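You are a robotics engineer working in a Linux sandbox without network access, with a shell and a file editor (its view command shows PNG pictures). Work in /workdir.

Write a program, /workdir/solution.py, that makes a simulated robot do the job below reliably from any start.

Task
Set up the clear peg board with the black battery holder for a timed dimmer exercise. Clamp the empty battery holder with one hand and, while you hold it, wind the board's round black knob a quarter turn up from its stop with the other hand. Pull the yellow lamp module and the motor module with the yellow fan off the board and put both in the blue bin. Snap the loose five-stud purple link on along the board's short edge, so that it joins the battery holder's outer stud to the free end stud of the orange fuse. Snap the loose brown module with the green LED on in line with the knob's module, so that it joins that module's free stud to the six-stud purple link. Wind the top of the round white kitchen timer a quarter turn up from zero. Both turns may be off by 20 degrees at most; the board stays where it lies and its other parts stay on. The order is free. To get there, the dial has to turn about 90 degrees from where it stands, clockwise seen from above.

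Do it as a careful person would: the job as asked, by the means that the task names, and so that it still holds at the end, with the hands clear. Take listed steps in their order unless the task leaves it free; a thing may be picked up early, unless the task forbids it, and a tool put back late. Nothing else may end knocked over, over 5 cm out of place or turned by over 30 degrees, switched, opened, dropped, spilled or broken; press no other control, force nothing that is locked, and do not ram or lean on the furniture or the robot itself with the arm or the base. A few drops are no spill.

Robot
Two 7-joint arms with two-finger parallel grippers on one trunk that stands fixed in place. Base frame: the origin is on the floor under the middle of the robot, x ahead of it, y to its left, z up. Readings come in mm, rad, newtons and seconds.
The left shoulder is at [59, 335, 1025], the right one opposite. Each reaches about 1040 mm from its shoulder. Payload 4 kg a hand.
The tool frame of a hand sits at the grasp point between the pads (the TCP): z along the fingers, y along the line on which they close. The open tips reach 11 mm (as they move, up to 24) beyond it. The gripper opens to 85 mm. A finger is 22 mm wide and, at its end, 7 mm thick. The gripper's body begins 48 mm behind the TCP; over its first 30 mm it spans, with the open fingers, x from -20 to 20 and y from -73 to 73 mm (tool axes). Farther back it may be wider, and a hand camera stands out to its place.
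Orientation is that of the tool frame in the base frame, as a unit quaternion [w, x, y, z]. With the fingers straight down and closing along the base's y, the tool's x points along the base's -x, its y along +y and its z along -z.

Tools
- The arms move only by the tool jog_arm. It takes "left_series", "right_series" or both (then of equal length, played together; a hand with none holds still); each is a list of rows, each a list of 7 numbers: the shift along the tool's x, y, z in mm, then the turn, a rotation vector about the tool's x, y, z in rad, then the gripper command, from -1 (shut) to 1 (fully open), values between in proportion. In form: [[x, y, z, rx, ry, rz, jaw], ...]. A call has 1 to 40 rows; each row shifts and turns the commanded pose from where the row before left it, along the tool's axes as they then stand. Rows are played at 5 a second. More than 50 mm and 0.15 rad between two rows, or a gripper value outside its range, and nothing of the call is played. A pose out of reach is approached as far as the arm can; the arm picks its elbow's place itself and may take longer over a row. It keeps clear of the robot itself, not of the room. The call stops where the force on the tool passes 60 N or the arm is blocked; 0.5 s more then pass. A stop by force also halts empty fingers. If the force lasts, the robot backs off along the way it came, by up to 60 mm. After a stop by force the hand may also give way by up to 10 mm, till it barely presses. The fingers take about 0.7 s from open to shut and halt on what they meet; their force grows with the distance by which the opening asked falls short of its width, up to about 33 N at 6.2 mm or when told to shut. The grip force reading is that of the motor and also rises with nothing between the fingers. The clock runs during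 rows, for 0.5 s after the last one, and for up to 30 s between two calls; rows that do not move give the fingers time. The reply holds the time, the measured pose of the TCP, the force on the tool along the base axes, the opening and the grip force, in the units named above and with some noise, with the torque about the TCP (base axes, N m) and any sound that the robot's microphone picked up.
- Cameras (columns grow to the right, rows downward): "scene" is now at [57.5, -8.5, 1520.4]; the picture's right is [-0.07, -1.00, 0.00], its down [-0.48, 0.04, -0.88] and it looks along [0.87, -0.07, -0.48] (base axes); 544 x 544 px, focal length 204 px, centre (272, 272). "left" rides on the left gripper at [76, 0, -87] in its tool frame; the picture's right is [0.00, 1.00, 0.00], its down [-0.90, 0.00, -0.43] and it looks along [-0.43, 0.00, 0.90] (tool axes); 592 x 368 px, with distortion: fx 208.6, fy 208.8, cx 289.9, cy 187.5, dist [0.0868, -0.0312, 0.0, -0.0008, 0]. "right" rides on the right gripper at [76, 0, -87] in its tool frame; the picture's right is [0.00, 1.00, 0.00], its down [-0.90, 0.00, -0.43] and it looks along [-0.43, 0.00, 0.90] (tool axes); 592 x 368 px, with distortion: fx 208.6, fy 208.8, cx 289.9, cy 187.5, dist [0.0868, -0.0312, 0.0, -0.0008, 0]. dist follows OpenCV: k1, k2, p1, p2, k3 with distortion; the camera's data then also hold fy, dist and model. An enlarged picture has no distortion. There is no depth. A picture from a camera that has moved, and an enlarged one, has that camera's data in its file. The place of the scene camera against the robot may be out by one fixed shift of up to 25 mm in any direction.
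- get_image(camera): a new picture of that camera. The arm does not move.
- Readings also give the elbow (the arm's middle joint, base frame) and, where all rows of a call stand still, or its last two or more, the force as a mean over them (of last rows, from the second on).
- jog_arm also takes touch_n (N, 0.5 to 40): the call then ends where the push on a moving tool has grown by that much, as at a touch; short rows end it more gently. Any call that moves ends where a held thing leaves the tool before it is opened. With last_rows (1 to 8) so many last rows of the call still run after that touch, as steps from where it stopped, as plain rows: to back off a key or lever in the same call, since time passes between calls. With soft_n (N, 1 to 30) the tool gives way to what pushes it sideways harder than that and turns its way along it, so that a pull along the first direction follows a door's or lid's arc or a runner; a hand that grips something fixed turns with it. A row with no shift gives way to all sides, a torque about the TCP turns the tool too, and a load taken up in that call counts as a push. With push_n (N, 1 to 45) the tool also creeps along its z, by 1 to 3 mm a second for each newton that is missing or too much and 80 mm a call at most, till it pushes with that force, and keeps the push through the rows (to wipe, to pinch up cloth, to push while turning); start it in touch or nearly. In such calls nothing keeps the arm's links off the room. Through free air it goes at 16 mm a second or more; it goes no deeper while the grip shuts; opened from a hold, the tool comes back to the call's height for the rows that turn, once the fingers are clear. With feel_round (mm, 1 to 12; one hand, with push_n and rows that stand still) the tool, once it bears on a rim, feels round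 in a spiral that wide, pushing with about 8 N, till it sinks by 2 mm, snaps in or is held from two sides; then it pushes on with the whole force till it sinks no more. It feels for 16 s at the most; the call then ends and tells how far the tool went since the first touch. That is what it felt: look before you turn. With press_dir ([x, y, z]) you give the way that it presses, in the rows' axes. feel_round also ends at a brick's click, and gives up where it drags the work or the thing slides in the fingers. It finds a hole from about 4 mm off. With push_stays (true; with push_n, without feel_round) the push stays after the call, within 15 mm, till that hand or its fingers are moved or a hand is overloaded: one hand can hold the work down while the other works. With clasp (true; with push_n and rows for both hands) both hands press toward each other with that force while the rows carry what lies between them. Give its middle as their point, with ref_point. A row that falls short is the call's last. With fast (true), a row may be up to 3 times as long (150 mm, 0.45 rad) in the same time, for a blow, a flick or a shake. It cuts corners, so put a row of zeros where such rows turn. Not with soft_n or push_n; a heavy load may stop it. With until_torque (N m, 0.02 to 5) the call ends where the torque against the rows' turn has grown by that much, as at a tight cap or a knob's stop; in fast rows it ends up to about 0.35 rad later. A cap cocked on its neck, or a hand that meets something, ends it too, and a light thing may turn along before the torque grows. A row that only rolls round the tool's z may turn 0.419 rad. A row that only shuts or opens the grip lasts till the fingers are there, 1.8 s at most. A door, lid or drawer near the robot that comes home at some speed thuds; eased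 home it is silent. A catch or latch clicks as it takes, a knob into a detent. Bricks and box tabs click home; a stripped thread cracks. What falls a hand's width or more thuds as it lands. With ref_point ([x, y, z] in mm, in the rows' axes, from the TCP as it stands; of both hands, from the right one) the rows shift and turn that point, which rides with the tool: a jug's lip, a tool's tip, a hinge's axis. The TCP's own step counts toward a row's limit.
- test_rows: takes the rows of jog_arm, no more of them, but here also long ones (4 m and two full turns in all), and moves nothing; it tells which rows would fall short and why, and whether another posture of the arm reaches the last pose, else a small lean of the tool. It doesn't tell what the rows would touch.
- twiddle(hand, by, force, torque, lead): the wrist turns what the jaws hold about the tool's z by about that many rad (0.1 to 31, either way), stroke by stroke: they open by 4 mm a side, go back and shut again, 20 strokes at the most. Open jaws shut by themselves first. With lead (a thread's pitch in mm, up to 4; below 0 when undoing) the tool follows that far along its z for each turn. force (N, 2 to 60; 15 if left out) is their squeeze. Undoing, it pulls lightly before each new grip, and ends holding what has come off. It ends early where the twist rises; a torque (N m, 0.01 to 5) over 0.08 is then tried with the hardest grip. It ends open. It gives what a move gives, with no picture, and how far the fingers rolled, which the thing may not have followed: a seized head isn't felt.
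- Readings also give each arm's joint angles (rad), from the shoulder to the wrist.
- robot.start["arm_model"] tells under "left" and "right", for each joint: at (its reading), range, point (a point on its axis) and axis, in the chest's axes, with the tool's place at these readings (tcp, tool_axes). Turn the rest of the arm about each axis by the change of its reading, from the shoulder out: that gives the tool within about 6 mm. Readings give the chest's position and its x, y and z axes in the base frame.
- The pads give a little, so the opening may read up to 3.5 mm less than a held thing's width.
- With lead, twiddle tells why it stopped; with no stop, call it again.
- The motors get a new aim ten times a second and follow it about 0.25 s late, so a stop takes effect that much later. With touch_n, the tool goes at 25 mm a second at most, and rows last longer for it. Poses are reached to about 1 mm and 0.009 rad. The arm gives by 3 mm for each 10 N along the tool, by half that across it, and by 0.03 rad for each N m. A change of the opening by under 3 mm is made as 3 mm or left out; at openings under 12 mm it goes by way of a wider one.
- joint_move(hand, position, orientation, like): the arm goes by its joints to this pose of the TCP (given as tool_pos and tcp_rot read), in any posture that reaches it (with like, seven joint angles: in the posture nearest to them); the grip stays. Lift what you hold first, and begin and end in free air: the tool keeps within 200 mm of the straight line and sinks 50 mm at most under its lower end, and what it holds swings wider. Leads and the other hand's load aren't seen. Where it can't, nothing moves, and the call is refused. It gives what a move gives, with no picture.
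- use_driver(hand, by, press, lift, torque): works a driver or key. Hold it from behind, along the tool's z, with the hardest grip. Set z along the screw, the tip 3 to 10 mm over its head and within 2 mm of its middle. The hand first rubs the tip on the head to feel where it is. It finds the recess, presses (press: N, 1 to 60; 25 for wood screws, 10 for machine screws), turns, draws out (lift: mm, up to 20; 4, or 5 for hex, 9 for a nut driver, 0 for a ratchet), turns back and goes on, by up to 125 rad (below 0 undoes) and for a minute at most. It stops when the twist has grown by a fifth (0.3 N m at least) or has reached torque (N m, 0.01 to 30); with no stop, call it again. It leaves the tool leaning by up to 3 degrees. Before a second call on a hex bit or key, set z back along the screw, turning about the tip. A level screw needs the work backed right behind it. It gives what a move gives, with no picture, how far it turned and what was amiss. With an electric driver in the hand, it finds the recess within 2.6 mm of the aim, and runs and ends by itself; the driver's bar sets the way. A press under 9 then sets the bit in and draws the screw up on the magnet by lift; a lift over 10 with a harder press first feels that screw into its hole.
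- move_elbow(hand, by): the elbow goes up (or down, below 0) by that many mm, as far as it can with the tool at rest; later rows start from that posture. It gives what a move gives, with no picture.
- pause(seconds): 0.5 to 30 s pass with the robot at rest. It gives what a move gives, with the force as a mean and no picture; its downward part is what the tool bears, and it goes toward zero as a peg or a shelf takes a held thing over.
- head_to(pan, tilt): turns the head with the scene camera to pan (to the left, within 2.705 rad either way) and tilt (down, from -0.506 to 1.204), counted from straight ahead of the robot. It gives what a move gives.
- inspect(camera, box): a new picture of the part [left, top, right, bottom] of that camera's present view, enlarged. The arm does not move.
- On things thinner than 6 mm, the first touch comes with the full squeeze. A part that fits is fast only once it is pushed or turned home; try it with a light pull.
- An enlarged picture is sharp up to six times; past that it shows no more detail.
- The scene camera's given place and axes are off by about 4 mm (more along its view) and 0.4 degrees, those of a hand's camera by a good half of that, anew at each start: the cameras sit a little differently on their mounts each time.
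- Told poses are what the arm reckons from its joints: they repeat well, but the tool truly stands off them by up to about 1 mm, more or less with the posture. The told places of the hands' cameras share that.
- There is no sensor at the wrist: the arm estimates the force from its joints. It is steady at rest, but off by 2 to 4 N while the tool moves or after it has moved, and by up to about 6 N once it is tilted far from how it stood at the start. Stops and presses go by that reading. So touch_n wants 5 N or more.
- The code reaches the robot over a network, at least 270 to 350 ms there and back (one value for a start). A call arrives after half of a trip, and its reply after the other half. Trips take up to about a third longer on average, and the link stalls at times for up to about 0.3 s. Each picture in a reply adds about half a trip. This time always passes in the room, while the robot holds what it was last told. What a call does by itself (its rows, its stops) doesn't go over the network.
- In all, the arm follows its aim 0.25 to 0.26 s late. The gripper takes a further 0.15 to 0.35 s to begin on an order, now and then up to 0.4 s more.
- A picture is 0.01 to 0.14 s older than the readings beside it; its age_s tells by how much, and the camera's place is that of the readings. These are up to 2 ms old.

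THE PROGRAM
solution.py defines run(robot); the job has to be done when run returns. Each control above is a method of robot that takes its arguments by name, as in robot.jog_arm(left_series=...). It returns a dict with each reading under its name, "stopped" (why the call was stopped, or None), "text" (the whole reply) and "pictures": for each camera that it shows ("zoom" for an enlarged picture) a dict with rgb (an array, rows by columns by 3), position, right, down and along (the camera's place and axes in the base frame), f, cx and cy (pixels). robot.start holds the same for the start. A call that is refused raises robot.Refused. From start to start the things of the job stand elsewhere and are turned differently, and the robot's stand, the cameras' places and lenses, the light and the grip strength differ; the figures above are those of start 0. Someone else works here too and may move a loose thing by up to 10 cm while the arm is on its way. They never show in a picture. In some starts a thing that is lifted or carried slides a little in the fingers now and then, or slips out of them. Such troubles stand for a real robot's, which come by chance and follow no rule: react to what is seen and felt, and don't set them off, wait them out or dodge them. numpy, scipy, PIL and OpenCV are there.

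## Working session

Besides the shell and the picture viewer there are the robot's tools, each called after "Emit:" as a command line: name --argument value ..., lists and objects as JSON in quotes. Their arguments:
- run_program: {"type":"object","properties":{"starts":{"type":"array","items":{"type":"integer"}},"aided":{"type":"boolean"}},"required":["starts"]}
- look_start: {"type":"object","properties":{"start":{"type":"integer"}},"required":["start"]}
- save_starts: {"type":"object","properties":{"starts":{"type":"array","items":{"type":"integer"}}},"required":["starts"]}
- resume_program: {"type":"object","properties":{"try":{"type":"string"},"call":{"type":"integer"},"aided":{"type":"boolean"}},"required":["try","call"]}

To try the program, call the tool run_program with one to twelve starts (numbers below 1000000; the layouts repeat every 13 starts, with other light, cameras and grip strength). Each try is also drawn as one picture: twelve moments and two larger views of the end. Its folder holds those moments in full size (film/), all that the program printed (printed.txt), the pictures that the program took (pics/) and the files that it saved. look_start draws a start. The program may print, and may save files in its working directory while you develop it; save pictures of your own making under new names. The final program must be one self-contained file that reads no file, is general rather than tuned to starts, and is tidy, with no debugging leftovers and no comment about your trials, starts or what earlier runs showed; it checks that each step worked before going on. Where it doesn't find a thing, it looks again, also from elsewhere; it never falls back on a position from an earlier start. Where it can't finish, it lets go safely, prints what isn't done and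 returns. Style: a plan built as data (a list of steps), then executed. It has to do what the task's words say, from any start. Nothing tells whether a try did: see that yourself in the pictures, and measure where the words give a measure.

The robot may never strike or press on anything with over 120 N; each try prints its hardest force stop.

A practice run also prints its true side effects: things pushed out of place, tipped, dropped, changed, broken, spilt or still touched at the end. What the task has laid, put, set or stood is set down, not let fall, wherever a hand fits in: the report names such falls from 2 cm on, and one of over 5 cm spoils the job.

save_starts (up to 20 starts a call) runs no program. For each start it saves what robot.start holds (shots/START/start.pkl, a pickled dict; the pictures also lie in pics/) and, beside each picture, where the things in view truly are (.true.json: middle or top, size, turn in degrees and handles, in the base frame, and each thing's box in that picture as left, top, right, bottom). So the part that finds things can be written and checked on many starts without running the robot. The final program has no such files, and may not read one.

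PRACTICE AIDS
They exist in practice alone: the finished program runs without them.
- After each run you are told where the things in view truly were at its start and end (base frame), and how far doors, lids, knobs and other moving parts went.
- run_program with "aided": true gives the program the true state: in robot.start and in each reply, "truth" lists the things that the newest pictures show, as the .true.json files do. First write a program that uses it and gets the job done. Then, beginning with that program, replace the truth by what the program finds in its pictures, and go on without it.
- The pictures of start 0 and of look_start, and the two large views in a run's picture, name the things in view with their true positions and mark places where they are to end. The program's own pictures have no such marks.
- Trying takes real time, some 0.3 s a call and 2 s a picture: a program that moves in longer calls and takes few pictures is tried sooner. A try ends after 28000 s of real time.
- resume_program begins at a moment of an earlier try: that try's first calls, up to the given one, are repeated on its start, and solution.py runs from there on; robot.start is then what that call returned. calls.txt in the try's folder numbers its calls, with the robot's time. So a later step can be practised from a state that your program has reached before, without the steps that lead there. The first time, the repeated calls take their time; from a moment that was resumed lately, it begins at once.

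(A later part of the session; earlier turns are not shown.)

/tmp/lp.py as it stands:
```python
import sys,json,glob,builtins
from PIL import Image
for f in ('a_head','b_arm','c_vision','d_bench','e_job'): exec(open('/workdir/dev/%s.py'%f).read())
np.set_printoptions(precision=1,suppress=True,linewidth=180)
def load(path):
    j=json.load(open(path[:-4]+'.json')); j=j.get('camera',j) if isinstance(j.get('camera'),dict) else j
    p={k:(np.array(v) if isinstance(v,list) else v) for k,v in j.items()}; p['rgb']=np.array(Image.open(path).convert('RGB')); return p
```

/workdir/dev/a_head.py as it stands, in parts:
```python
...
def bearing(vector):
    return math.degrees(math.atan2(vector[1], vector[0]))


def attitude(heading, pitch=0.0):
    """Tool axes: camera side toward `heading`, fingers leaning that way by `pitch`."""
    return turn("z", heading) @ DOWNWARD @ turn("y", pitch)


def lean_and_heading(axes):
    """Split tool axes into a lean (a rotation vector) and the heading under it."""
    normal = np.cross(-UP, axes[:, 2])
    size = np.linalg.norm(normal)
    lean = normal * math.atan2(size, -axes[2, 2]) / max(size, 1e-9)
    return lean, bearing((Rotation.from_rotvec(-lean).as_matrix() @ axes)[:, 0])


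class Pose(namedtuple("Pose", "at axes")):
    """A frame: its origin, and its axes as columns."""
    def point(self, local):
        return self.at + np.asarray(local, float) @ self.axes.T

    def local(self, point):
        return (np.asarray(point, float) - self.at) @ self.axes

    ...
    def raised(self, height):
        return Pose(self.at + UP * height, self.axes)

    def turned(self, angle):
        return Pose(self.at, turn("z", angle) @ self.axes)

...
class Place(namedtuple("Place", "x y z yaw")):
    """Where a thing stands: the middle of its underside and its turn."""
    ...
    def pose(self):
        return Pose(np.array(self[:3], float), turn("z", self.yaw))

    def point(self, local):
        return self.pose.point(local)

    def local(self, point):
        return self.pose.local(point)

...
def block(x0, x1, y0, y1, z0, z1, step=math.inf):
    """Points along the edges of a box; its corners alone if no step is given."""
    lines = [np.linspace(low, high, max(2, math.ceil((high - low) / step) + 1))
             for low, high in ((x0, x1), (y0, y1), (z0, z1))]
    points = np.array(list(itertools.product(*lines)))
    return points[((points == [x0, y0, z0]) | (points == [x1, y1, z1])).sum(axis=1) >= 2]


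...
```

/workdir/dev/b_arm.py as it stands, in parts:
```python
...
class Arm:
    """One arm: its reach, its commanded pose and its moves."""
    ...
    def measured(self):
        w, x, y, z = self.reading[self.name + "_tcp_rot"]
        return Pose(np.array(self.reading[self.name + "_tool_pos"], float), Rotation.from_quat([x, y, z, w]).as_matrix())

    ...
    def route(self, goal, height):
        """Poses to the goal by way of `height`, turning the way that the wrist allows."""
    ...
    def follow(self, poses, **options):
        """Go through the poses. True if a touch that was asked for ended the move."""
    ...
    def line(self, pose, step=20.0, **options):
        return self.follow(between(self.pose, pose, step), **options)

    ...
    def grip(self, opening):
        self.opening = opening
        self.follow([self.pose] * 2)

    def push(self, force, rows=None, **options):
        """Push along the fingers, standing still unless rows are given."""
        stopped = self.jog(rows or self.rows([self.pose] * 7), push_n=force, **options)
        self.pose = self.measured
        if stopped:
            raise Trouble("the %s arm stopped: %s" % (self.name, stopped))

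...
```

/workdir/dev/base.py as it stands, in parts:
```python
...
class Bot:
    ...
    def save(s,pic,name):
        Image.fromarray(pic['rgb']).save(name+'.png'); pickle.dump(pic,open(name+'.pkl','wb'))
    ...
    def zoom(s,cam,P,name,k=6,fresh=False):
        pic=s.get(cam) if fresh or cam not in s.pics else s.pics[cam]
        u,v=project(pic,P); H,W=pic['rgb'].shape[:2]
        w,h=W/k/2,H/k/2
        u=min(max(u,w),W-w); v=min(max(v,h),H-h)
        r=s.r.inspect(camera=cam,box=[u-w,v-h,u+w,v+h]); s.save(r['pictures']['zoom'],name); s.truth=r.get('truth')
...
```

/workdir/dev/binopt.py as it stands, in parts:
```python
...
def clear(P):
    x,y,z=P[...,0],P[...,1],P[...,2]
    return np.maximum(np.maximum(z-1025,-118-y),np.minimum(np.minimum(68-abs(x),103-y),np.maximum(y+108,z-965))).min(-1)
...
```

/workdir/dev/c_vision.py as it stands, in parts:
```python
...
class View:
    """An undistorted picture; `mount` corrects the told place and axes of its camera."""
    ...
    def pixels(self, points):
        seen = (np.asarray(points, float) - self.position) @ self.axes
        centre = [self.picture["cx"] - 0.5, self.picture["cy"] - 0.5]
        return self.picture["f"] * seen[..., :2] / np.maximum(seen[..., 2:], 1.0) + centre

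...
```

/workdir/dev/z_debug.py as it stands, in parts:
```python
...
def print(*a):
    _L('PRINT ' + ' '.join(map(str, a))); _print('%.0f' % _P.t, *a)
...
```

```bash
cd /workdir/runs; sed -n '/== press/,$p' 036_start28/log.txt | cut -c1-170 | head -50; echo; grep -n "heard\|PRINT" 036_start28/log.txt | cut -c1-170; echo;  sed -n '/== press/,$p' 036_start33/log.txt | grep "push\|MEAS\|==" | cut -c1-170 | head -30
```

```text
216 399.1 == press the board's parts home {'pop': 1}
217 408.4   jog l n=17  p=[ 461.6   22.5 1022.8] F=[0.9 0.1 1.1] w=0.0 g=33 q7=-0.88  
218 408.4 MEASURE l peg board ok [ 529.4   -4.4  899.5 -167.2] truth None
219 411.0   jog l n=3  p=[ 476.6   42.2 1024.3] F=[ 1.2 -1.8 -0.4] w=0.0 g=33 q7=-0.84  
220 411.0 MEASURE l peg board ok [ 529.5   -4.3  899.5 -167.2] truth None
221 413.2   jog l n=1  p=[ 476.    40.2 1004. ] F=[ 0.2 -2.9 -0.8] w=0.0 g=33 q7=-0.85  
222 414.4   jog l n=2  p=[ 476.    40.3 1004.4] F=[ 0.1 -2.7 -0.9] w=0.0 g=34 q7=-0.85  
223 417.6   jog l n=11 {'touch_n': 5.0} p=[475.9  40.9 955.4] F=[ 0.9 -1.7  1.8] w=0.0 g=31 q7=-0.85 11 (left hand): the force on the tool changed by as much as  ['heard:
224 419.8   jog l n=7 {'push_n': 12} p=[476.   40.9 955.4] F=[-1.1 -0.4 10.9] w=0.0 g=31 q7=-0.85  ['heard: snap']
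225 421.6   jog l n=5  p=[475.8  41.  998.1] F=[0.6 0.8 0.6] w=0.0 g=33 q7=-0.85  
226 423.3   jog l n=4  p=[ 442.7   62.4 1015.6] F=[ 0.3 -0.2 -0.8] w=0.0 g=33 q7=-0.85  
227 423.3 MEASURE l peg board ok [ 529.3   -4.3  899.5 -167.2] truth None
228 425.7   jog l n=1  p=[442.2  61.4 995.8] F=[ 1.  -1.5  1.2] w=0.0 g=33 q7=-0.85  
229 426.9   jog l n=2  p=[442.2  61.5 996. ] F=[ 0.9 -1.6  1.2] w=0.0 g=33 q7=-0.85  
230 430.2   jog l n=11 {'touch_n': 5.0} p=[442.4  60.9 945.9] F=[-0.7  0.8  0.2] w=0.0 g=33 q7=-0.86 11 (left hand): the force on the tool changed by as much as  
231 432.4   jog l n=7 {'push_n': 12} p=[442.4  60.8 945.4] F=[-3.1  2.8 13.2] w=0.0 g=32 q7=-0.86  
232 434.6   jog l n=7 {'push_n': 16} p=[442.6  60.8 945.3] F=[-3.6  1.7 16.3] w=0.0 g=30 q7=-0.86  
233 436.8   jog l n=7 {'push_n': 20} p=[442.7  60.7 945.2] F=[-4.3  2.2 19.8] w=0.0 g=31 q7=-0.86  ['heard: snap']
234 438.6   jog l n=5  p=[442.3  62.8 983.6] F=[ 0.  -2.2 -0.6] w=0.0 g=32 q7=-0.84  
235 443.0   jog l n=17  p=[ 298.8  469.1 1182.1] F=[ 2.6 -0.7 -0.4] w=0.0 g=34 q7=0.46  
236 449.2   jog r n=20  p=[ 637.7  -38.4 1004.9] F=[ 0.3 -1.3  1.2] w=0.0 g=31 q7=-0.28  
237 449.2 MEASURE r peg board ok [ 530.1   -4.2  899.3 -167.5] truth None
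238 451.6   jog r n=1  p=[637.8 -39.5 985.5] F=[ 0.2 -0.3 -0.1] w=0.0 g=31 q7=-0.29  
239 452.8   jog r n=2  p=[637.8 -39.4 985.3] F=[ 0.1 -0.3 -0.7] w=0.0 g=32 q7=-0.29  
240 455.6   jog r n=11 {'touch_n': 5.0} p=[637.9 -39.6 943.7] F=[-0.8 -0.6  3.6] w=0.0 g=32 q7=-0.29 10 (right hand): the force on the tool changed by as much as 
241 457.9   jog r n=7 {'push_n': 12} p=[638.7 -39.9 941.7] F=[-3.2 -1.8 12.7] w=0.0 g=31 q7=-0.29  
242 460.2   jog r n=7 {'push_n': 16} p=[639.  -40.  941.6] F=[-2.  -1.8 15.9] w=0.0 g=31 q7=-0.29  
243 462.4   jog r n=7 {'push_n': 20} p=[639.1 -40.1 941.5] F=[-2.7 -2.1 19.8] w=0.0 g=31 q7=-0.29  
244 464.6   jog r n=7 {'push_n': 25} p=[639.1 -40.  941.4] F=[-3.6 -2.7 24.8] w=0.0 g=31 q7=-0.29  
245 466.3   jog r n=4  p=[638.5 -38.6 967.5] F=[ 0.9 -1.  -1.7] w=0.0 g=31 q7=-0.29  
246 469.5   jog r n=12  p=[ 470.    69.1 1015.1] F=[ 1.9 -0.1  0.1] w=0.0 g=32 q7=-0.61  
247 469.5 MEASURE r peg board ok [ 530.6   -3.9  899.3 -167.6] truth None
248 471.8   jog r n=1  p=[471.7  68.9 994.7] F=[ 0.9 -0.2 -0.1] w=0.0 g=31 q7=-0.61  
249 473.0   jog r n=2  p=[471.5  69.1 995.2] F=[ 0.7 -0.4  0. ] w=0.0 g=31 q7=-0.61  
250 476.3   jog r n=11 {'touch_n': 5.0} p=[471.3  69.1 945.8] F=[ 0.5 -0.1  2.2] w=0.0 g=31 q7=-0.62 11 (right hand): the force on the tool changed by as much as 
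251 478.5   jog r n=7 {'push_n': 12} p=[471.5  69.1 944.9] F=[-0.8 -1.9 11.6] w=0.0 g=31 q7=-0.62  
252 480.7   jog r n=7 {'push_n': 16} p=[471.6  69.2 944.8] F=[-1.9 -2.7 15.8] w=0.0 g=31 q7=-0.62  
253 482.9   jog r n=7 {'push_n': 20} p=[471.7  69.3 944.7] F=[-2.6 -2.6 20.6] w=0.0 g=31 q7=-0.62  
254 485.1   jog r n=7 {'push_n': 25} p=[471.9  69.5 944.6] F=[-3.8 -4.  26.8] w=0.0 g=31 q7=-0.62  
255 487.0   jog r n=5  p=[471.8  68.3 979.5] F=[ 0.7 -2.  -0.7] w=0.0 g=31 q7=-0.60  
255 487.0 == take the hands clear 
256 492.2   jog r n=21  p=[ 299.1 -469.7 1180.1] F=[-0.5 -0.6 -1.3] w=0.0 g=31 q7=0.48  
256 492.2 PRINT Not done: clamp the holder and wind the knob

26: 35  95.5   jog l n=28  p=[ 476.2   40.8 1015.6] F=[ 0.  -1.5  0.7] w=27.9 g=0 q7=2.46  ['heard: pop']
53: 60 144.9 PRINT clamp the holder and wind the knob: the line on the knob cannot be made out
86:112 226.3 PRINT clamp the holder and wind the knob: the peg board is never where it was last seen
119:164 312.2 PRINT clamp the holder and wind the knob: the peg board is never where it was last seen
152:216 399.1 PRINT clamp the holder and wind the knob: the peg board is never where it was last seen
161:223 417.6   jog l n=11 {'touch_n': 5.0} p=[475.9  40.9 955.4] F=[ 0.9 -1.7  1.8] w=0.0 g=31 q7=-0.85 11 (left hand): the force on the tool changed by as much as  ['he
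162:224 419.8   jog l n=7 {'push_n': 12} p=[476.   40.9 955.4] F=[-1.1 -0.4 10.9] w=0.0 g=31 q7=-0.85  ['heard: snap']
171:233 436.8   jog l n=7 {'push_n': 20} p=[442.7  60.7 945.2] F=[-4.3  2.2 19.8] w=0.0 g=31 q7=-0.86  ['heard: snap']
196:256 492.2 PRINT Not done: clamp the holder and wind the knob

110 279.6 == press the board's parts home {'pop': 1}
112 284.2 MEASURE l peg board ok [459.5  52.1 899.5 178.5] truth None
116 293.6   jog l n=7 {'push_n': 12} p=[419.1 109.  955.3] F=[-0.4  0.2 11.7] w=0.0 g=32 q7=-0.52  
117 295.9   jog l n=7 {'push_n': 16} p=[419.2 108.9 955.2] F=[-1.2  0.6 15.4] w=0.0 g=32 q7=-0.52  
118 298.2   jog l n=7 {'push_n': 20} p=[419.4 108.8 955.2] F=[-1.9 -0.1 19.1] w=0.0 g=32 q7=-0.52  
119 300.5   jog l n=7 {'push_n': 25} p=[419.5 108.8 955.1] F=[-1.6  0.6 24.4] w=0.0 g=32 q7=-0.52  
122 304.1 MEASURE l peg board ok [460.1  51.3 899.5 178.5] truth None
126 314.1   jog l n=7 {'push_n': 12} p=[392.5 137.3 945.3] F=[-1.9  0.8 12.4] w=0.0 g=32 q7=-0.50  
127 316.4   jog l n=7 {'push_n': 16} p=[392.8 137.  945.3] F=[-2.9  1.3 16.5] w=0.0 g=32 q7=-0.50  
128 318.6   jog l n=7 {'push_n': 20} p=[392.9 137.  945.4] F=[-1.6  1.7 18.1] w=0.0 g=32 q7=-0.51  
129 321.0   jog l n=7 {'push_n': 25} p=[393.2 136.8 945.3] F=[-3.5  1.5 26.2] w=0.0 g=32 q7=-0.50  
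132 326.5 MEASURE l peg board ok [461.4  50.7 899.5 178.5] truth None
136 336.1   jog l n=7 {'push_n': 12} p=[558.2 -10.6 941.7] F=[-0.7  0.7 12.4] w=0.0 g=32 q7=-0.57  
137 338.4   jog l n=7 {'push_n': 16} p=[558.2 -10.7 941.6] F=[-1.6  1.6 16.5] w=0.0 g=32 q7=-0.57  
138 340.6   jog l n=7 {'push_n': 20} p=[558.4 -10.7 941.6] F=[-2.5  2.  19.1] w=0.0 g=32 q7=-0.57  
139 342.9   jog l n=7 {'push_n': 25} p=[558.5 -10.8 941.5] F=[-2.1  3.  24.2] w=0.0 g=32 q7=-0.57  
142 347.9 MEASURE l peg board ok [461.8  50.7 899.5 178.5] truth None
146 357.5   jog l n=7 {'push_n': 12} p=[422.7 135.3 945.1] F=[-2.   2.1 13.8] w=0.0 g=32 q7=-0.46  
147 359.9   jog l n=7 {'push_n': 16} p=[423.  135.2 945.1] F=[-2.3  2.  15.8] w=0.0 g=32 q7=-0.46  
148 362.2   jog l n=7 {'push_n': 20} p=[423.2 135.  945. ] F=[-3.4  2.5 20.8] w=0.0 g=31 q7=-0.46  
149 364.4   jog l n=7 {'push_n': 25} p=[423.3 134.9 944.7] F=[-2.7  1.9 23.9] w=0.0 g=32 q7=-0.46  
150 366.3 == take the hands clear 
```

```bash
cd /workdir/dev; cat a_head.py b_arm.py > ../solution.py; cat >> ../solution.py <<'E'
np.set_printoptions(precision=2,suppress=True,linewidth=200)
def run(robot):
    s=Counter(); L=Arm(robot,'left',s); R=Arm(robot,'right',s); L.opening=28; R.opening=57
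    def say(tag,a=L):
        r=a.reading; print(tag,r['time'],'R',r['right_tool_pos'],r['right_contact_force'],r['right_wrist_torque'],r['right_gripper_force'],dict(s))
    home=L.pose
    def shake():
        L.follow(L.route(Pose(np.array([420.3,110.4,1017.]),attitude(180)),1070)); say('in')
        L.follow(L.route(home,1070)); say('out')
    def mend():
        for f in (10,14,18,24):
            if s['pop']>s['snap']: R.push(f); say('mend %d'%f,R)
    for force in (6,10,0,0,4):
        if force: R.push(force,push_stays=True); say('push %d'%force,R)
        shake(); mend()
        R.grip(68); R.pose=R.measured; R.line(R.pose.raised(10),5); R.line(R.pose.raised(-10),3); R.grip(57); say('regrip',R)
E
```

```text
(no output)
```

Emit:
resume_program --try "036_start33" --call 35

```text
start 33: the program ran to its end; ended at 238 s after 47 calls; force stops 0; side effects: cell holder is still touched; picture: runs/043_start33/film.png
truly, at the start (base frame, mm): battery holder middle [555.0, 1.0, 915.0], turned 177.0 degrees; dimmer knob middle [419.0, 112.0, 924.0], turned to 0.0 degrees (shut 0.0, open 270.0); lamp module middle [473.0, 53.0, 928.0], turned 178.0 degrees; spares bin middle [781.0, -115.0, 962.0], turned 176.0 degrees; fan motor middle [361.0, 58.0, 929.0], turned 178.0 degrees; practice board middle [459.0, 54.0, 904.0], turned 178.0 degrees; dial middle [599.0, -367.0, 948.0], turned to 0.0 degrees (shut 0.0, open 355.0); fan middle [361.0, 58.0, 950.0], turned to -0.0 degrees (shut 0.0, open 360.0); fan key middle [364.0, 114.0, 920.0], slid to -0.0 (shut 0.0, open 3.0); medium link middle [393.0, 141.0, 917.0], turned 178.0 degrees; push key module middle [364.0, 114.0, 911.0], turned 178.0 degrees; green led module middle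 [402.0, -150.0, 906.0], turned 0.0 degrees; dimmer module middle [419.0, 112.0, 911.0], turned 178.0 degrees; lamp switch module middle [475.0, 109.0, 910.0], turned 178.0 degrees; six-stud link middle [430.0, 27.0, 910.0], turned 178.0 degrees; medium link middle [505.0, 136.0, 917.0], turned 178.0 degrees
truly, at the end (base frame, mm): battery holder middle [558.0, 4.0, 915.0], turned 177.0 degrees; dimmer knob middle [421.0, 113.0, 924.0], turned to 0.0 degrees (shut 0.0, open 270.0); lamp module middle [476.0, 55.0, 928.0], turned 178.0 degrees; spares bin middle [781.0, -115.0, 962.0], turned 176.0 degrees; fan motor middle [364.0, 59.0, 929.0], turned 178.0 degrees; practice board middle [462.0, 56.0, 904.0], turned 178.0 degrees; dial middle [599.0, -367.0, 948.0], turned to 0.0 degrees (shut 0.0, open 355.0); back bay spring middle [582.0, -17.0, 918.0], slid to -0.0 (shut 0.0, open 3.0); front bay spring middle [532.0, 4.0, 919.0], slid to -0.0 (shut 0.0, open 3.0); six-stud link middle [433.0, 29.0, 910.0], turned 178.0 degrees; lamp switch module middle [477.0, 111.0, 910.0], turned 178.0 degrees; fuse module middle [562.0, 136.0, 910.0], turned 178.0 degrees; lamp switch middle [477.0, 114.0, 917.0], slid to 0.0 (shut 0.0, open 6.0); medium link middle [506.0, 138.0, 917.0], turned 178.0 degrees; dimmer module middle [421.0, 113.0, 911.0], turned 178.0 degrees; fan middle [364.0, 59.0, 950.0], turned to 0.0 degrees (shut 0.0, open 360.0)
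truly, parts that move: dimmer knob turns from 0 (shut) to 270 (open) degrees: 0 at the start, 0 to 0 on the way, 0 at the end; dial turns from 0 (shut) to 355 (open) degrees: 0 at the start, 0 to 0 on the way, 0 at the end; fan turns from 0 (shut) to 360 (open) degrees: -0 at the start, -0 to -0 on the way, 0 at the end; fan key slides from 0 (shut) to 3 (open) mm: -0 at the start, -0 to -0 on the way, -0 at the end; back bay spring slides from 0 (shut) to 3 (open) mm: -0 at the start, -0 to -0 on the way, -0 at the end; front bay spring slides from 0 (shut) to 3 (open) mm: -0 at the start, -0 to -0 on the way, -0 at the end; lamp switch slides from 0 (shut) to 6 (open) mm: 0 at the start, 0 to 0 on the way, 0 at the end
] [-1.4, -1.4, 10.0] [-0.04, 0.27, 0.1] 20.3 {'pop': 1, 'snap': 0}
mend 14 138.5 R [555.7, -11.2, 932.2] [-1.2, -2.2, 14.0] [-0.08, 0.33, 0.19] 19.5 {'pop': 1, 'snap': 1}
regrip 146.0 R [555.3, -10.7, 931.2] [-2.6, -1.0, 11.2] [0.0, 0.23, 0.14] 20.2 {'pop': 2, 'snap': 1}
in 152.4 R [555.5, -10.6, 931.2] [-1.6, -0.8, 10.6] [-0.04, 0.19, 0.17] 20.3 {'pop': 2, 'snap': 1}
out 159.0 R [555.7, -10.5, 931.2] [-1.9, -0.7, 11.1] [-0.02, 0.22, 0.16] 20.0 {'pop': 2, 'snap': 1}
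mend 10 161.4 R [555.7, -10.5, 931.2] [-2.5, -1.0, 11.1] [-0.03, 0.2, 0.18] 19.9 {'pop': 2, 'snap': 1}
mend 14 163.7 R [555.8, -10.4, 931.2] [-3.0, -1.3, 13.8] [-0.05, 0.25, 0.16] 19.8 {'pop': 2, 'snap': 1}
mend 18 166.0 R [555.8, -10.4, 931.3] [-2.1, -1.5, 17.8] [-0.05, 0.34, 0.18] 20.4 {'pop': 2, 'snap': 1}
mend 24 168.3 R [555.9, -10.4, 931.3] [-3.8, -2.8, 24.9] [-0.04, 0.45, 0.2] 20.1 {'pop': 2, 'snap': 1}
regrip 175.9 R [556.6, -10.8, 931.0] [-2.9, -2.2, 24.3] [-0.14, 0.38, 0.15] 17.1 {'pop': 2, 'snap': 1}
in 182.6 R [556.9, -10.7, 930.9] [-2.2, -1.8, 24.0] [-0.12, 0.4, 0.13] 17.1 {'pop': 2, 'snap': 1}
out 189.2 R [557.1, -10.5, 930.9] [-1.9, -1.6, 24.0] [-0.13, 0.43, 0.16] 16.9 {'pop': 2, 'snap': 1}
mend 10 191.5 R [557.0, -10.5, 931.0] [2.3, 0.4, 10.6] [-0.14, 0.24, 0.07] 17.0 {'pop': 2, 'snap': 1}
mend 14 193.7 R [557.0, -10.5, 931.0] [1.7, 0.0, 13.5] [-0.15, 0.31, 0.09] 16.7 {'pop': 2, 'snap': 1}
mend 18 196.1 R [557.0, -10.5, 931.0] [0.6, -0.7, 17.7] [-0.15, 0.38, 0.11] 16.9 {'pop': 2, 'snap': 1}
mend 24 198.3 R [557.1, -10.5, 931.0] [-1.2, -1.9, 24.8] [-0.13, 0.49, 0.11] 16.8 {'pop': 2, 'snap': 1}
regrip 205.8 R [557.2, -10.4, 931.1] [-0.3, -2.7, 25.2] [0.2, 0.88, 0.04] 20.0 {'pop': 3, 'snap': 2}
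push 4 208.1 R [556.4, -10.7, 932.1] [2.1, -0.4, 4.3] [-0.05, 0.34, 0.05] 18.2 {'pop': 3, 'snap': 2}
in 214.6 R [556.4, -10.6, 932.1] [1.8, -0.7, 4.4] [0.0, 0.35, 0.09] 17.5 {'pop': 3, 'snap': 2}
out 221.1 R [556.3, -10.6, 932.2] [1.7, 0.0, 3.7] [-0.1, 0.29, 0.06] 18.5 {'pop': 3, 'snap': 2}
mend 10 223.3 R [556.6, -10.7, 931.8] [-0.2, -1.2, 11.1] [0.11, 0.33, 0.08] 17.8 {'pop': 3, 'snap': 2}
mend 14 225.7 R [556.7, -10.7, 931.7] [-0.7, -1.5, 13.7] [0.12, 0.4, 0.09] 18.1 {'pop': 3, 'snap': 2}
mend 18 228.0 R [556.8, -10.7, 931.6] [-1.6, -2.3, 18.0] [0.14, 0.51, 0.11] 18.3 {'pop': 3, 'snap': 2}
mend 24 230.2 R [556.9, -10.7, 931.5] [-1.4, -2.9, 24.8] [0.12, 0.7, 0.13] 18.4 {'pop': 3, 'snap': 2}
regrip 238.3 R [557.8, -9.8, 931.0] [1.5, -2.2, 23.6] [0.43, 0.53, 0.08] 19.9 {'pop': 3, 'snap': 2}
```

```bash
cd /workdir/runs; head -14 043_start33/printed.txt
```

```text
push 6 98.0 R [555.1, -11.0, 935.6] [-0.1, -2.3, 5.3] [-0.06, 0.3, 0.32] 19.8 {}
in 105.1 R [555.2, -11.0, 935.6] [-0.1, -2.0, 6.5] [-0.12, 0.32, 0.37] 20.0 {}
out 111.5 R [555.4, -10.8, 935.6] [-0.2, -2.2, 6.3] [-0.02, 0.29, 0.4] 20.5 {}
regrip 118.4 R [555.1, -11.2, 932.6] [-0.2, -0.2, 0.2] [-0.08, 0.08, 0.05] 20.7 {'pop': 1, 'snap': 0}
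push 10 120.7 R [555.2, -11.3, 932.4] [-2.2, -2.0, 10.2] [-0.06, 0.28, 0.12] 20.0 {'pop': 1, 'snap': 0}
in 127.2 R [555.4, -11.1, 932.4] [-1.5, -1.6, 9.9] [-0.05, 0.29, 0.11] 20.4 {'pop': 1, 'snap': 0}
out 133.9 R [555.5, -11.0, 932.4] [-1.5, -1.5, 10.0] [-0.04, 0.28, 0.11] 20.4 {'pop': 1, 'snap': 0}
mend 10 136.2 R [555.6, -11.0, 932.4] [-1.4, -1.4, 10.0] [-0.04, 0.27, 0.1] 20.3 {'pop': 1, 'snap': 0}
mend 14 138.5 R [555.7, -11.2, 932.2] [-1.2, -2.2, 14.0] [-0.08, 0.33, 0.19] 19.5 {'pop': 1, 'snap': 1}
regrip 146.0 R [555.3, -10.7, 931.2] [-2.6, -1.0, 11.2] [0.0, 0.23, 0.14] 20.2 {'pop': 2, 'snap': 1}
in 152.4 R [555.5, -10.6, 931.2] [-1.6, -0.8, 10.6] [-0.04, 0.19, 0.17] 20.3 {'pop': 2, 'snap': 1}
out 159.0 R [555.7, -10.5, 931.2] [-1.9, -0.7, 11.1] [-0.02, 0.22, 0.16] 20.0 {'pop': 2, 'snap': 1}
mend 10 161.4 R [555.7, -10.5, 931.2] [-2.5, -1.0, 11.1] [-0.03, 0.2, 0.18] 19.9 {'pop': 2, 'snap': 1}
mend 14 163.7 R [555.8, -10.4, 931.2] [-3.0, -1.3, 13.8] [-0.05, 0.25, 0.16] 19.8 {'pop': 2, 'snap': 1}
```

```bash
cd /workdir/dev; cat a_head.py b_arm.py > ../solution.py; cat >> ../solution.py <<'E'
np.set_printoptions(precision=1,suppress=True,linewidth=200)
def run(robot):
    s=Counter(); R=Arm(robot,'right',s); R.opening=68
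    rng=np.random.default_rng(1); p0=Pose(R.pose.at.copy(),attitude(lean_and_heading(R.pose.axes)[1])); res={}
    ways={'direct':[57],'two':[59.2,64,57],'step':[59.2,56.1]}
    for k in range(6):
      for dz in (0,3.5):
        for name,way in ways.items():
            R.line(R.pose.raised(25),12); R.pose=R.measured
            goal=Pose(p0.at+[*rng.uniform(-.8,.8,2),dz],p0.axes).turned(rng.uniform(-.6,.6))
            R.line(goal.raised(25)); R.line(goal,5.,touch_n=8); out=''
            def note(tag):
                nonlocal out
                out+=tag*s['pop']+'s'*s['snap']; n=s['pop']-s['snap']; s.clear(); return n
            net=0
            for w in way: R.grip(w)
            net+=note('C'); R.push(6,push_stays=True); net+=note('P')
            for f in (14,18,24):
                if net>0: R.push(f); net+=note('M'); out+=str(f)
            R.grip(68); net+=note('O')
            res.setdefault((name,dz),[]).append(out or '-')
            if net>0: print('unmended',name,dz,out,R.measured.at); print(res); return
    for k,v in res.items(): print(k,v)
E
```

```text
(no output)
```

Emit:
resume_program --try "036_start33" --call 34

```text
start 33: the program ran to its end; ended at 112 s after 9 calls; force stops 0; side effects: none; picture: runs/044_start33/film.png
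truly, at the start (base frame, mm): battery holder middle [555.0, 1.0, 915.0], turned 177.0 degrees; dimmer knob middle [419.0, 112.0, 924.0], turned to 0.0 degrees (shut 0.0, open 270.0); lamp module middle [473.0, 53.0, 928.0], turned 178.0 degrees; spares bin middle [781.0, -115.0, 962.0], turned 176.0 degrees; fan motor middle [361.0, 58.0, 929.0], turned 178.0 degrees; practice board middle [459.0, 54.0, 904.0], turned 178.0 degrees; dial middle [599.0, -367.0, 948.0], turned to 0.0 degrees (shut 0.0, open 355.0); fan middle [361.0, 58.0, 950.0], turned to -0.0 degrees (shut 0.0, open 360.0); fan key middle [364.0, 114.0, 920.0], slid to -0.0 (shut 0.0, open 3.0); medium link middle [393.0, 141.0, 917.0], turned 178.0 degrees; push key module middle [364.0, 114.0, 911.0], turned 178.0 degrees; green led module middle [402.0, -150.0, 906.0], turned 0.0 degrees; dimmer module middle [419.0, 112.0, 911.0], turned 178.0 degrees; lamp switch module middle [475.0, 109.0, 910.0], turned 178.0 degrees; six-stud link middle [430.0, 27.0, 910.0], turned 178.0 degrees; medium link middle [505.0, 136.0, 917.0], turned 178.0 degrees
truly, at the end (base frame, mm): battery holder middle [556.0, 2.0, 915.0], turned 178.0 degrees; dimmer knob middle [420.0, 112.0, 924.0], turned to 0.0 degrees (shut 0.0, open 270.0); lamp module middle [474.0, 54.0, 928.0], turned 177.0 degrees; spares bin middle [781.0, -115.0, 962.0], turned 176.0 degrees; fan motor middle [362.0, 59.0, 929.0], turned 177.0 degrees; practice board middle [460.0, 54.0, 904.0], turned 177.0 degrees; dial middle [599.0, -367.0, 948.0], turned to 0.0 degrees (shut 0.0, open 355.0); back bay spring middle [580.0, -19.0, 918.0], slid to -0.0 (shut 0.0, open 3.0); front bay spring middle [530.0, 2.0, 919.0], slid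 to -0.0 (shut 0.0, open 3.0); six-stud link middle [430.0, 28.0, 910.0], turned 177.0 degrees; lamp switch module middle [476.0, 110.0, 910.0], turned 177.0 degrees; fuse module middle [561.0, 134.0, 910.0], turned 177.0 degrees; lamp switch middle [476.0, 113.0, 917.0], slid to 0.0 (shut 0.0, open 6.0); medium link middle [505.0, 137.0, 917.0], turned 177.0 degrees; dimmer module middle [420.0, 112.0, 911.0], turned 177.0 degrees; fan middle [362.0, 59.0, 950.0], turned to -0.0 degrees (shut 0.0, open 360.0)
truly, parts that move: dimmer knob turns from 0 (shut) to 270 (open) degrees: 0 at the start, 0 to 0 on the way, 0 at the end; dial turns from 0 (shut) to 355 (open) degrees: 0 at the start, 0 to 0 on the way, 0 at the end; fan turns from 0 (shut) to 360 (open) degrees: -0 at the start, -0 to -0 on the way, -0 at the end; fan key slides from 0 (shut) to 3 (open) mm: -0 at the start, -0 to -0 on the way, -0 at the end; back bay spring slides from 0 (shut) to 3 (open) mm: -0 at the start, -0 to -0 on the way, -0 at the end; front bay spring slides from 0 (shut) to 3 (open) mm: -0 at the start, -0 to -0 on the way, -0 at the end; lamp switch slides from 0 (shut) to 6 (open) mm: 0 at the start, 0 to 0 on the way, 0 at the end
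unmended direct 0 C141824 [555.9  -9.6 933.4]
{('direct', 0): ['C141824']}
```

```bash
cd /workdir/runs; python3 - <<'E'
import sys; sys.path.insert(0,'/tmp')
from lp import *
fs=sorted(glob.glob('036_start33/pics/*zoom.png'))
board=Place(459.4,53.6,900,177.6)
ims=[]
for f in fs[6:15]:
    p=load(f); v=View(p,np.zeros(6)); print(f[-12:],p['position'],board.local(p['position']))
    at=v.pixels(board.point(block(-145,-50,10,95,0,30))); x0,y0=np.maximum(at.min(0),0).astype(int); x1,y1=at.max(0).astype(int)
    im=p['rgb'][y0:y1,x0:x1]
    if min(im.shape[:2])>40: ims.append(cv2.resize(np.clip((im/255.)**0.6*255,0,255).astype(np.uint8),(400,int(400*im.shape[0]/im.shape[1])),interpolation=cv2.INTER_CUBIC))
H=400
ims=[np.vstack([i,np.zeros((max(0,H-len(i)),400,3),np.uint8)])[:H] for i in ims][:8]
while len(ims)%4: ims.append(ims[0]*0)
Image.fromarray(np.vstack([np.hstack(ims[i:i+4]) for i in range(0,len(ims),4)])).save('/tmp/k.png')
E
```

```text
015_zoom.png [ 432.7   -5.1 1137.3] [ 24.2  59.8 237.3]
018_zoom.png [ 510.3  105.9 1139.3] [-48.7 -54.4 239.3]
021_zoom.png [ 522.6    9.8 1139.2] [-65.   41.1 239.2]
029_zoom.png [ 418.5  113.8 1136.2] [ 43.4 -58.4 236.2]
033_zoom.png [ 517.7    7.4 1139. ] [-60.2  43.7 239. ]
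035_zoom.png [ 511.6  104.6 1139.5] [-50.  -53.1 239.5]
044_zoom.png [ 550.4  -87.5 1093.2] [-96.8 137.2 193.2]
053_zoom.png [ 344.4  110.1 1033.3] [117.3 -51.6 133.3]
056_zoom.png [ 367.5   57.3 1033.7] [ 92.    0.2 133.7]
```

View /tmp/k.png

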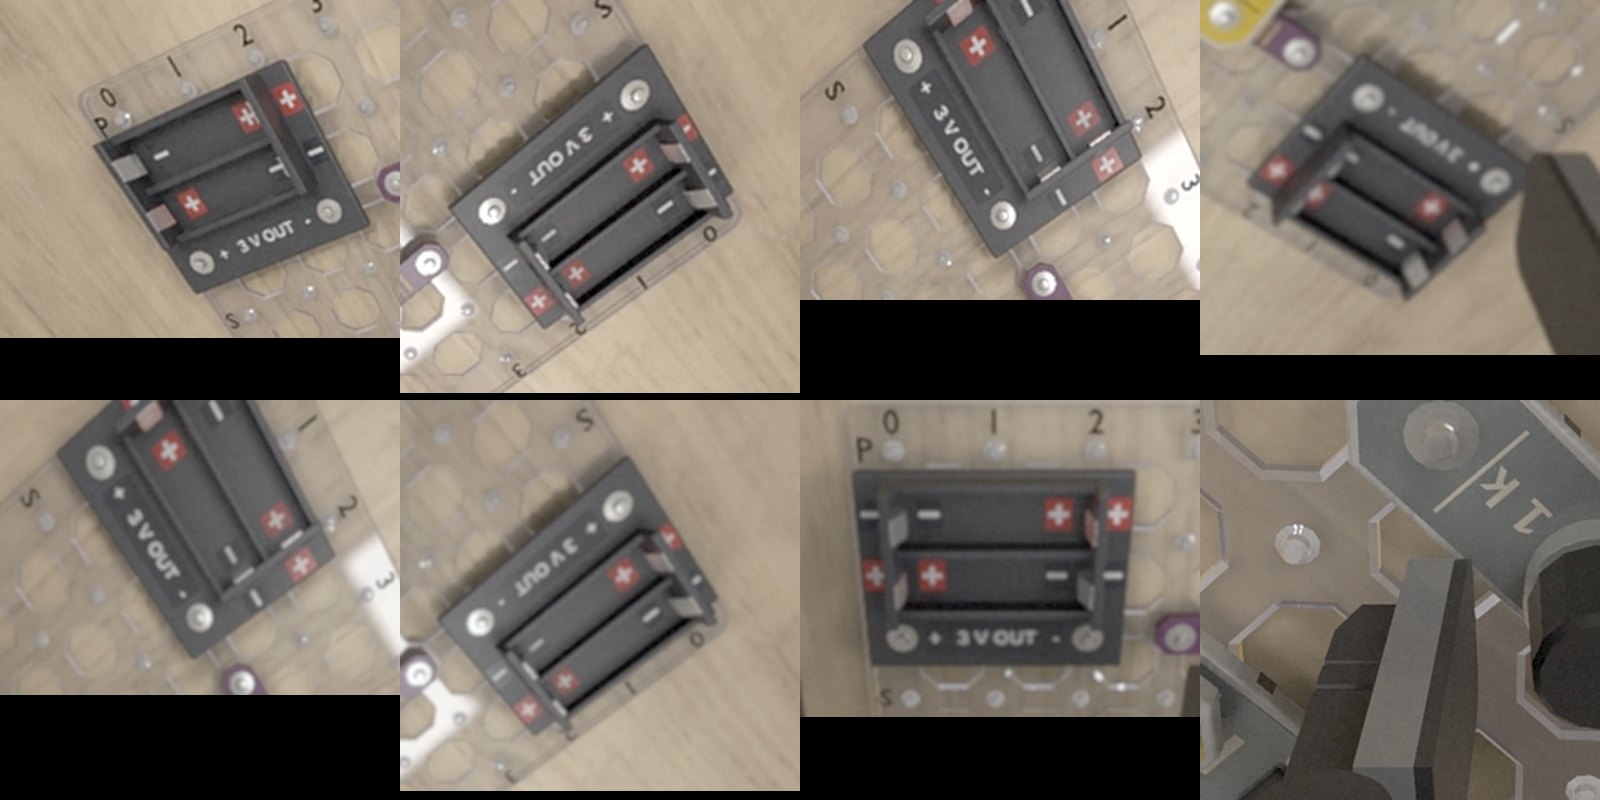

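```bash
cd /workdir/dev; cat > x_clamp.py <<'E'
np.set_printoptions(precision=1,suppress=True,linewidth=200)
def run(robot):
    s=Counter(); R=Arm(robot,'right',s); R.opening=68
    rng=np.random.default_rng(1); p0=Pose(R.pose.at.copy(),attitude(lean_and_heading(R.pose.axes)[1])); res={}
    ways={'direct':[57],'two':[59.2,64,57],'step':[59.2,56.1]}
    def up(): R.line(R.pose.raised(28),14); R.pose=R.measured
    for k in range(5):
      for dx in (0,-14):
        for name,way in ways.items():
            up()
            goal=Pose(p0.point([dx,0,-1])+[*rng.uniform(-.8,.8,2),0],p0.axes).turned(rng.uniform(-.6,.6))
            R.opening=68; R.line(goal.raised(25)); R.line(goal,5.,touch_n=8); out=''
            def note(tag):
                nonlocal out
                out+=tag*s['pop']+'s'*s['snap']; n=s['pop']-s['snap']; s.clear(); return n
            net=0
            for w in way: R.grip(w)
            net+=note('C'); R.push(4,push_stays=True); net+=note('P')
            R.grip(68); net+=note('O')
            if net>0:
                up(); R.grip(0)
                g=Pose(p0.point([-32,0,0]),p0.axes).turned(90); g.at[2]=912+24
                R.line(g.raised(25)); R.line(g.raised(-4),5.,touch_n=5)
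                for f in (10,14,18,24):
                    if net>0: R.push(f); net+=note('M'); out+=str(f)
            res.setdefault((name,dx),[]).append(out or '-')
            if net>0: print('unmended',name,dx,out,R.measured.at); print(res); return
    for k,v in res.items(): print(k,v)
E
cat a_head.py b_arm.py x_clamp.py > ../solution.py
```

```text
(no output)
```

Emit:
resume_program --try "036_start33" --call 34

```text
start 33: the program ran to its end; ended at 627 s after 280 calls; force stops 0; side effects: cell holder is still touched; picture: runs/045_start33/film.png
truly, at the start (base frame, mm): battery holder middle [555.0, 1.0, 915.0], turned 177.0 degrees; dimmer knob middle [419.0, 112.0, 924.0], turned to 0.0 degrees (shut 0.0, open 270.0); lamp module middle [473.0, 53.0, 928.0], turned 178.0 degrees; spares bin middle [781.0, -115.0, 962.0], turned 176.0 degrees; fan motor middle [361.0, 58.0, 929.0], turned 178.0 degrees; practice board middle [459.0, 54.0, 904.0], turned 178.0 degrees; dial middle [599.0, -367.0, 948.0], turned to 0.0 degrees (shut 0.0, open 355.0); fan middle [361.0, 58.0, 950.0], turned to -0.0 degrees (shut 0.0, open 360.0); fan key middle [364.0, 114.0, 920.0], slid to -0.0 (shut 0.0, open 3.0); medium link middle [393.0, 141.0, 917.0], turned 178.0 degrees; push key module middle [364.0, 114.0, 911.0], turned 178.0 degrees; green led module middle [402.0, -150.0, 906.0], turned 0.0 degrees; dimmer module middle [419.0, 112.0, 911.0], turned 178.0 degrees; lamp switch module middle [475.0, 109.0, 910.0], turned 178.0 degrees; six-stud link middle [430.0, 27.0, 910.0], turned 178.0 degrees; medium link middle [505.0, 136.0, 917.0], turned 178.0 degrees
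truly, at the end (base frame, mm): battery holder middle [555.0, 4.0, 915.0], turned 178.0 degrees; dimmer knob middle [420.0, 114.0, 924.0], turned to 0.0 degrees (shut 0.0, open 270.0); lamp module middle [473.0, 55.0, 928.0], turned 178.0 degrees; spares bin middle [781.0, -115.0, 962.0], turned 176.0 degrees; fan motor middle [361.0, 60.0, 929.0], turned 178.0 degrees; practice board middle [459.0, 56.0, 904.0], turned 178.0 degrees; dial middle [599.0, -367.0, 948.0], turned to 0.0 degrees (shut 0.0, open 355.0); front bay spring middle [530.0, 4.0, 919.0], slid to -0.0 (shut 0.0, open 3.0); fuse module middle [561.0, 136.0, 910.0], turned 178.0 degrees; lamp switch module middle [476.0, 111.0, 910.0], turned 178.0 degrees; lamp switch middle [476.0, 114.0, 917.0], slid to 0.0 (shut 0.0, open 6.0); medium link middle [505.0, 138.0, 917.0], turned 178.0 degrees; six-stud link middle [430.0, 29.0, 910.0], turned 178.0 degrees; dimmer module middle [420.0, 114.0, 911.0], turned 178.0 degrees; fan middle [361.0, 60.0, 950.0], turned to -0.0 degrees (shut 0.0, open 360.0); medium link middle [393.0, 143.0, 917.0], turned 178.0 degrees
truly, parts that move: dimmer knob turns from 0 (shut) to 270 (open) degrees: 0 at the start, 0 to 0 on the way, 0 at the end; dial turns from 0 (shut) to 355 (open) degrees: 0 at the start, 0 to 0 on the way, 0 at the end; fan turns from 0 (shut) to 360 (open) degrees: -0 at the start, -0 to -0 on the way, -0 at the end; fan key slides from 0 (shut) to 3 (open) mm: -0 at the start, -0 to -0 on the way, -0 at the end; back bay spring slides from 0 (shut) to 3 (open) mm: -0 at the start, -0 to -0 on the way, -0 at the end; front bay spring slides from 0 (shut) to 3 (open) mm: -0 at the start, -0 to -0 on the way, -0 at the end; lamp switch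 slides from 0 (shut) to 6 (open) mm: 0 at the start, 0 to 0 on the way, 0 at the end
('direct', 0) ['-', '-', '-', 'C1014s18', '-']
('two', 0) ['-', 'C1014s18', '-', 'C1014s18', 'C1014s18']
('step', 0) ['O1014s18', '-', '-', 'O1014s18', '-']
('direct', -14) ['C1014s18', '-', '-', '-', '-']
('two', -14) ['-', '-', 'C1014s18', '-', '-']
('step', -14) ['-', '-', '-', 'O1014s18', 'O1014s18']
```

```bash
cd /workdir/dev; cat > x_clamp.py <<'E'
np.set_printoptions(precision=2,suppress=True,linewidth=200)
def run(robot):
    s=Counter(); R=Arm(robot,'right',s); R.opening=68
    rng=np.random.default_rng(2); p0=Pose(R.pose.at.copy(),attitude(lean_and_heading(R.pose.axes)[1])); res={}; log=[]
    ways={'57':[57],'58.2':[58.2],'step':[59.2,56.0]}
    def up(): R.line(R.pose.raised(28),14); R.pose=R.measured
    def rd(): r=R.reading; return np.array([*r['right_tool_pos'],*r['right_contact_force'],*r['right_wrist_torque']])
    for k in range(8):
      for dz in (0,4.5):
        for name,way in ways.items():
            up(); off=rng.uniform(-.8,.8,2); yaw=rng.uniform(-.6,.6)
            goal=Pose(p0.point([-12,0,-dz])+[*off,0],p0.axes).turned(yaw)
            R.opening=66; R.line(goal.raised(25)); R.line(goal,5.,touch_n=8); R.follow([R.pose]*2); out=''
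            def note(tag):
                nonlocal out
                out+=tag*s['pop']+'s'*s['snap']; n=s['pop']-s['snap']; s.clear(); return n
            net=0; a=rd(); ax=R.measured.axes; at=R.measured.at-p0.at
            for w in way: R.grip(w)
            net+=note('C'); d=rd()-a; g=R.reading['right_gripper_force']
            R.grip(66); net+=note('O')
            log.append('%s %s %-2s at %s tilt %s yaw %.2f d %s g %.0f'%(name,dz,out,at,np.degrees(ax[2,:2]),bearing(ax[:,0])-bearing(p0.axes[:,0]),d,g))
            res.setdefault((name,dz),[]).append(out or '-')
            if net>0:
                up(); R.grip(0)
                g=Pose(p0.point([-32,0,0]),p0.axes).turned(90); g.at[2]=912+24
                R.line(g.raised(25)); R.line(g.raised(-4),5.,touch_n=5)
                for f in (18,24):
                    if net>0: R.push(f); net+=note('M')
            if net>0: print('unmended'); break
    open('log.txt','w').write('\n'.join(log))
    for k,v in res.items(): print(k,''.join(v))
E
cat a_head.py b_arm.py x_clamp.py > ../solution.py
```

```text
(no output)
```

Emit:
resume_program --try "036_start33" --call 34

```text
start 33: the program ran to its end; ended at 643 s after 336 calls; force stops 0; side effects: none; picture: runs/046_start33/film.png
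truly, at the start (base frame, mm): battery holder middle [555.0, 1.0, 915.0], turned 177.0 degrees; dimmer knob middle [419.0, 112.0, 924.0], turned to 0.0 degrees (shut 0.0, open 270.0); lamp module middle [473.0, 53.0, 928.0], turned 178.0 degrees; spares bin middle [781.0, -115.0, 962.0], turned 176.0 degrees; fan motor middle [361.0, 58.0, 929.0], turned 178.0 degrees; practice board middle [459.0, 54.0, 904.0], turned 178.0 degrees; dial middle [599.0, -367.0, 948.0], turned to 0.0 degrees (shut 0.0, open 355.0); fan middle [361.0, 58.0, 950.0], turned to -0.0 degrees (shut 0.0, open 360.0); fan key middle [364.0, 114.0, 920.0], slid to -0.0 (shut 0.0, open 3.0); medium link middle [393.0, 141.0, 917.0], turned 178.0 degrees; push key module middle [364.0, 114.0, 911.0], turned 178.0 degrees; green led module middle [402.0, -150.0, 906.0], turned 0.0 degrees; dimmer module middle [419.0, 112.0, 911.0], turned 178.0 degrees; lamp switch module middle [475.0, 109.0, 910.0], turned 178.0 degrees; six-stud link middle [430.0, 27.0, 910.0], turned 178.0 degrees; medium link middle [505.0, 136.0, 917.0], turned 178.0 degrees
truly, at the end (base frame, mm): battery holder middle [554.0, 5.0, 915.0], turned 178.0 degrees; dimmer knob middle [418.0, 113.0, 924.0], turned to 0.0 degrees (shut 0.0, open 270.0); lamp module middle [472.0, 56.0, 928.0], turned 178.0 degrees; spares bin middle [781.0, -115.0, 962.0], turned 176.0 degrees; fan motor middle [360.0, 59.0, 929.0], turned 178.0 degrees; practice board middle [458.0, 56.0, 904.0], turned 178.0 degrees; dial middle [599.0, -367.0, 948.0], turned to 0.0 degrees (shut 0.0, open 355.0); front bay spring middle [529.0, 5.0, 920.0], slid to -0.0 (shut 0.0, open 3.0); back bay spring middle [579.0, -16.0, 920.0], slid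 to -0.0 (shut 0.0, open 3.0); six-stud link middle [429.0, 29.0, 910.0], turned 178.0 degrees; fuse module middle [559.0, 137.0, 910.0], turned 178.0 degrees; lamp switch module middle [474.0, 112.0, 910.0], turned 178.0 degrees; lamp switch middle [474.0, 115.0, 917.0], slid to 0.0 (shut 0.0, open 6.0); medium link middle [503.0, 139.0, 917.0], turned 178.0 degrees; dimmer module middle [418.0, 113.0, 911.0], turned 178.0 degrees; fan middle [360.0, 59.0, 950.0], turned to -0.0 degrees (shut 0.0, open 360.0)
truly, parts that move: dimmer knob turns from 0 (shut) to 270 (open) degrees: 0 at the start, 0 to 0 on the way, 0 at the end; dial turns from 0 (shut) to 355 (open) degrees: 0 at the start, 0 to 0 on the way, 0 at the end; fan turns from 0 (shut) to 360 (open) degrees: -0 at the start, -0 to -0 on the way, -0 at the end; fan key slides from 0 (shut) to 3 (open) mm: -0 at the start, -0 to -0 on the way, -0 at the end; back bay spring slides from 0 (shut) to 3 (open) mm: -0 at the start, -0 to -0 on the way, -0 at the end; front bay spring slides from 0 (shut) to 3 (open) mm: -0 at the start, -0 to -0 on the way, -0 at the end; lamp switch slides from 0 (shut) to 6 (open) mm: 0 at the start, 0 to 0 on the way, 0 at the end
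('57', 0) ---C-C--
('58.2', 0) -----C--
('step', 0) --------
('57', 4.5) -OC-----
('58.2', 4.5) -------C
('step', 4.5) --------
```

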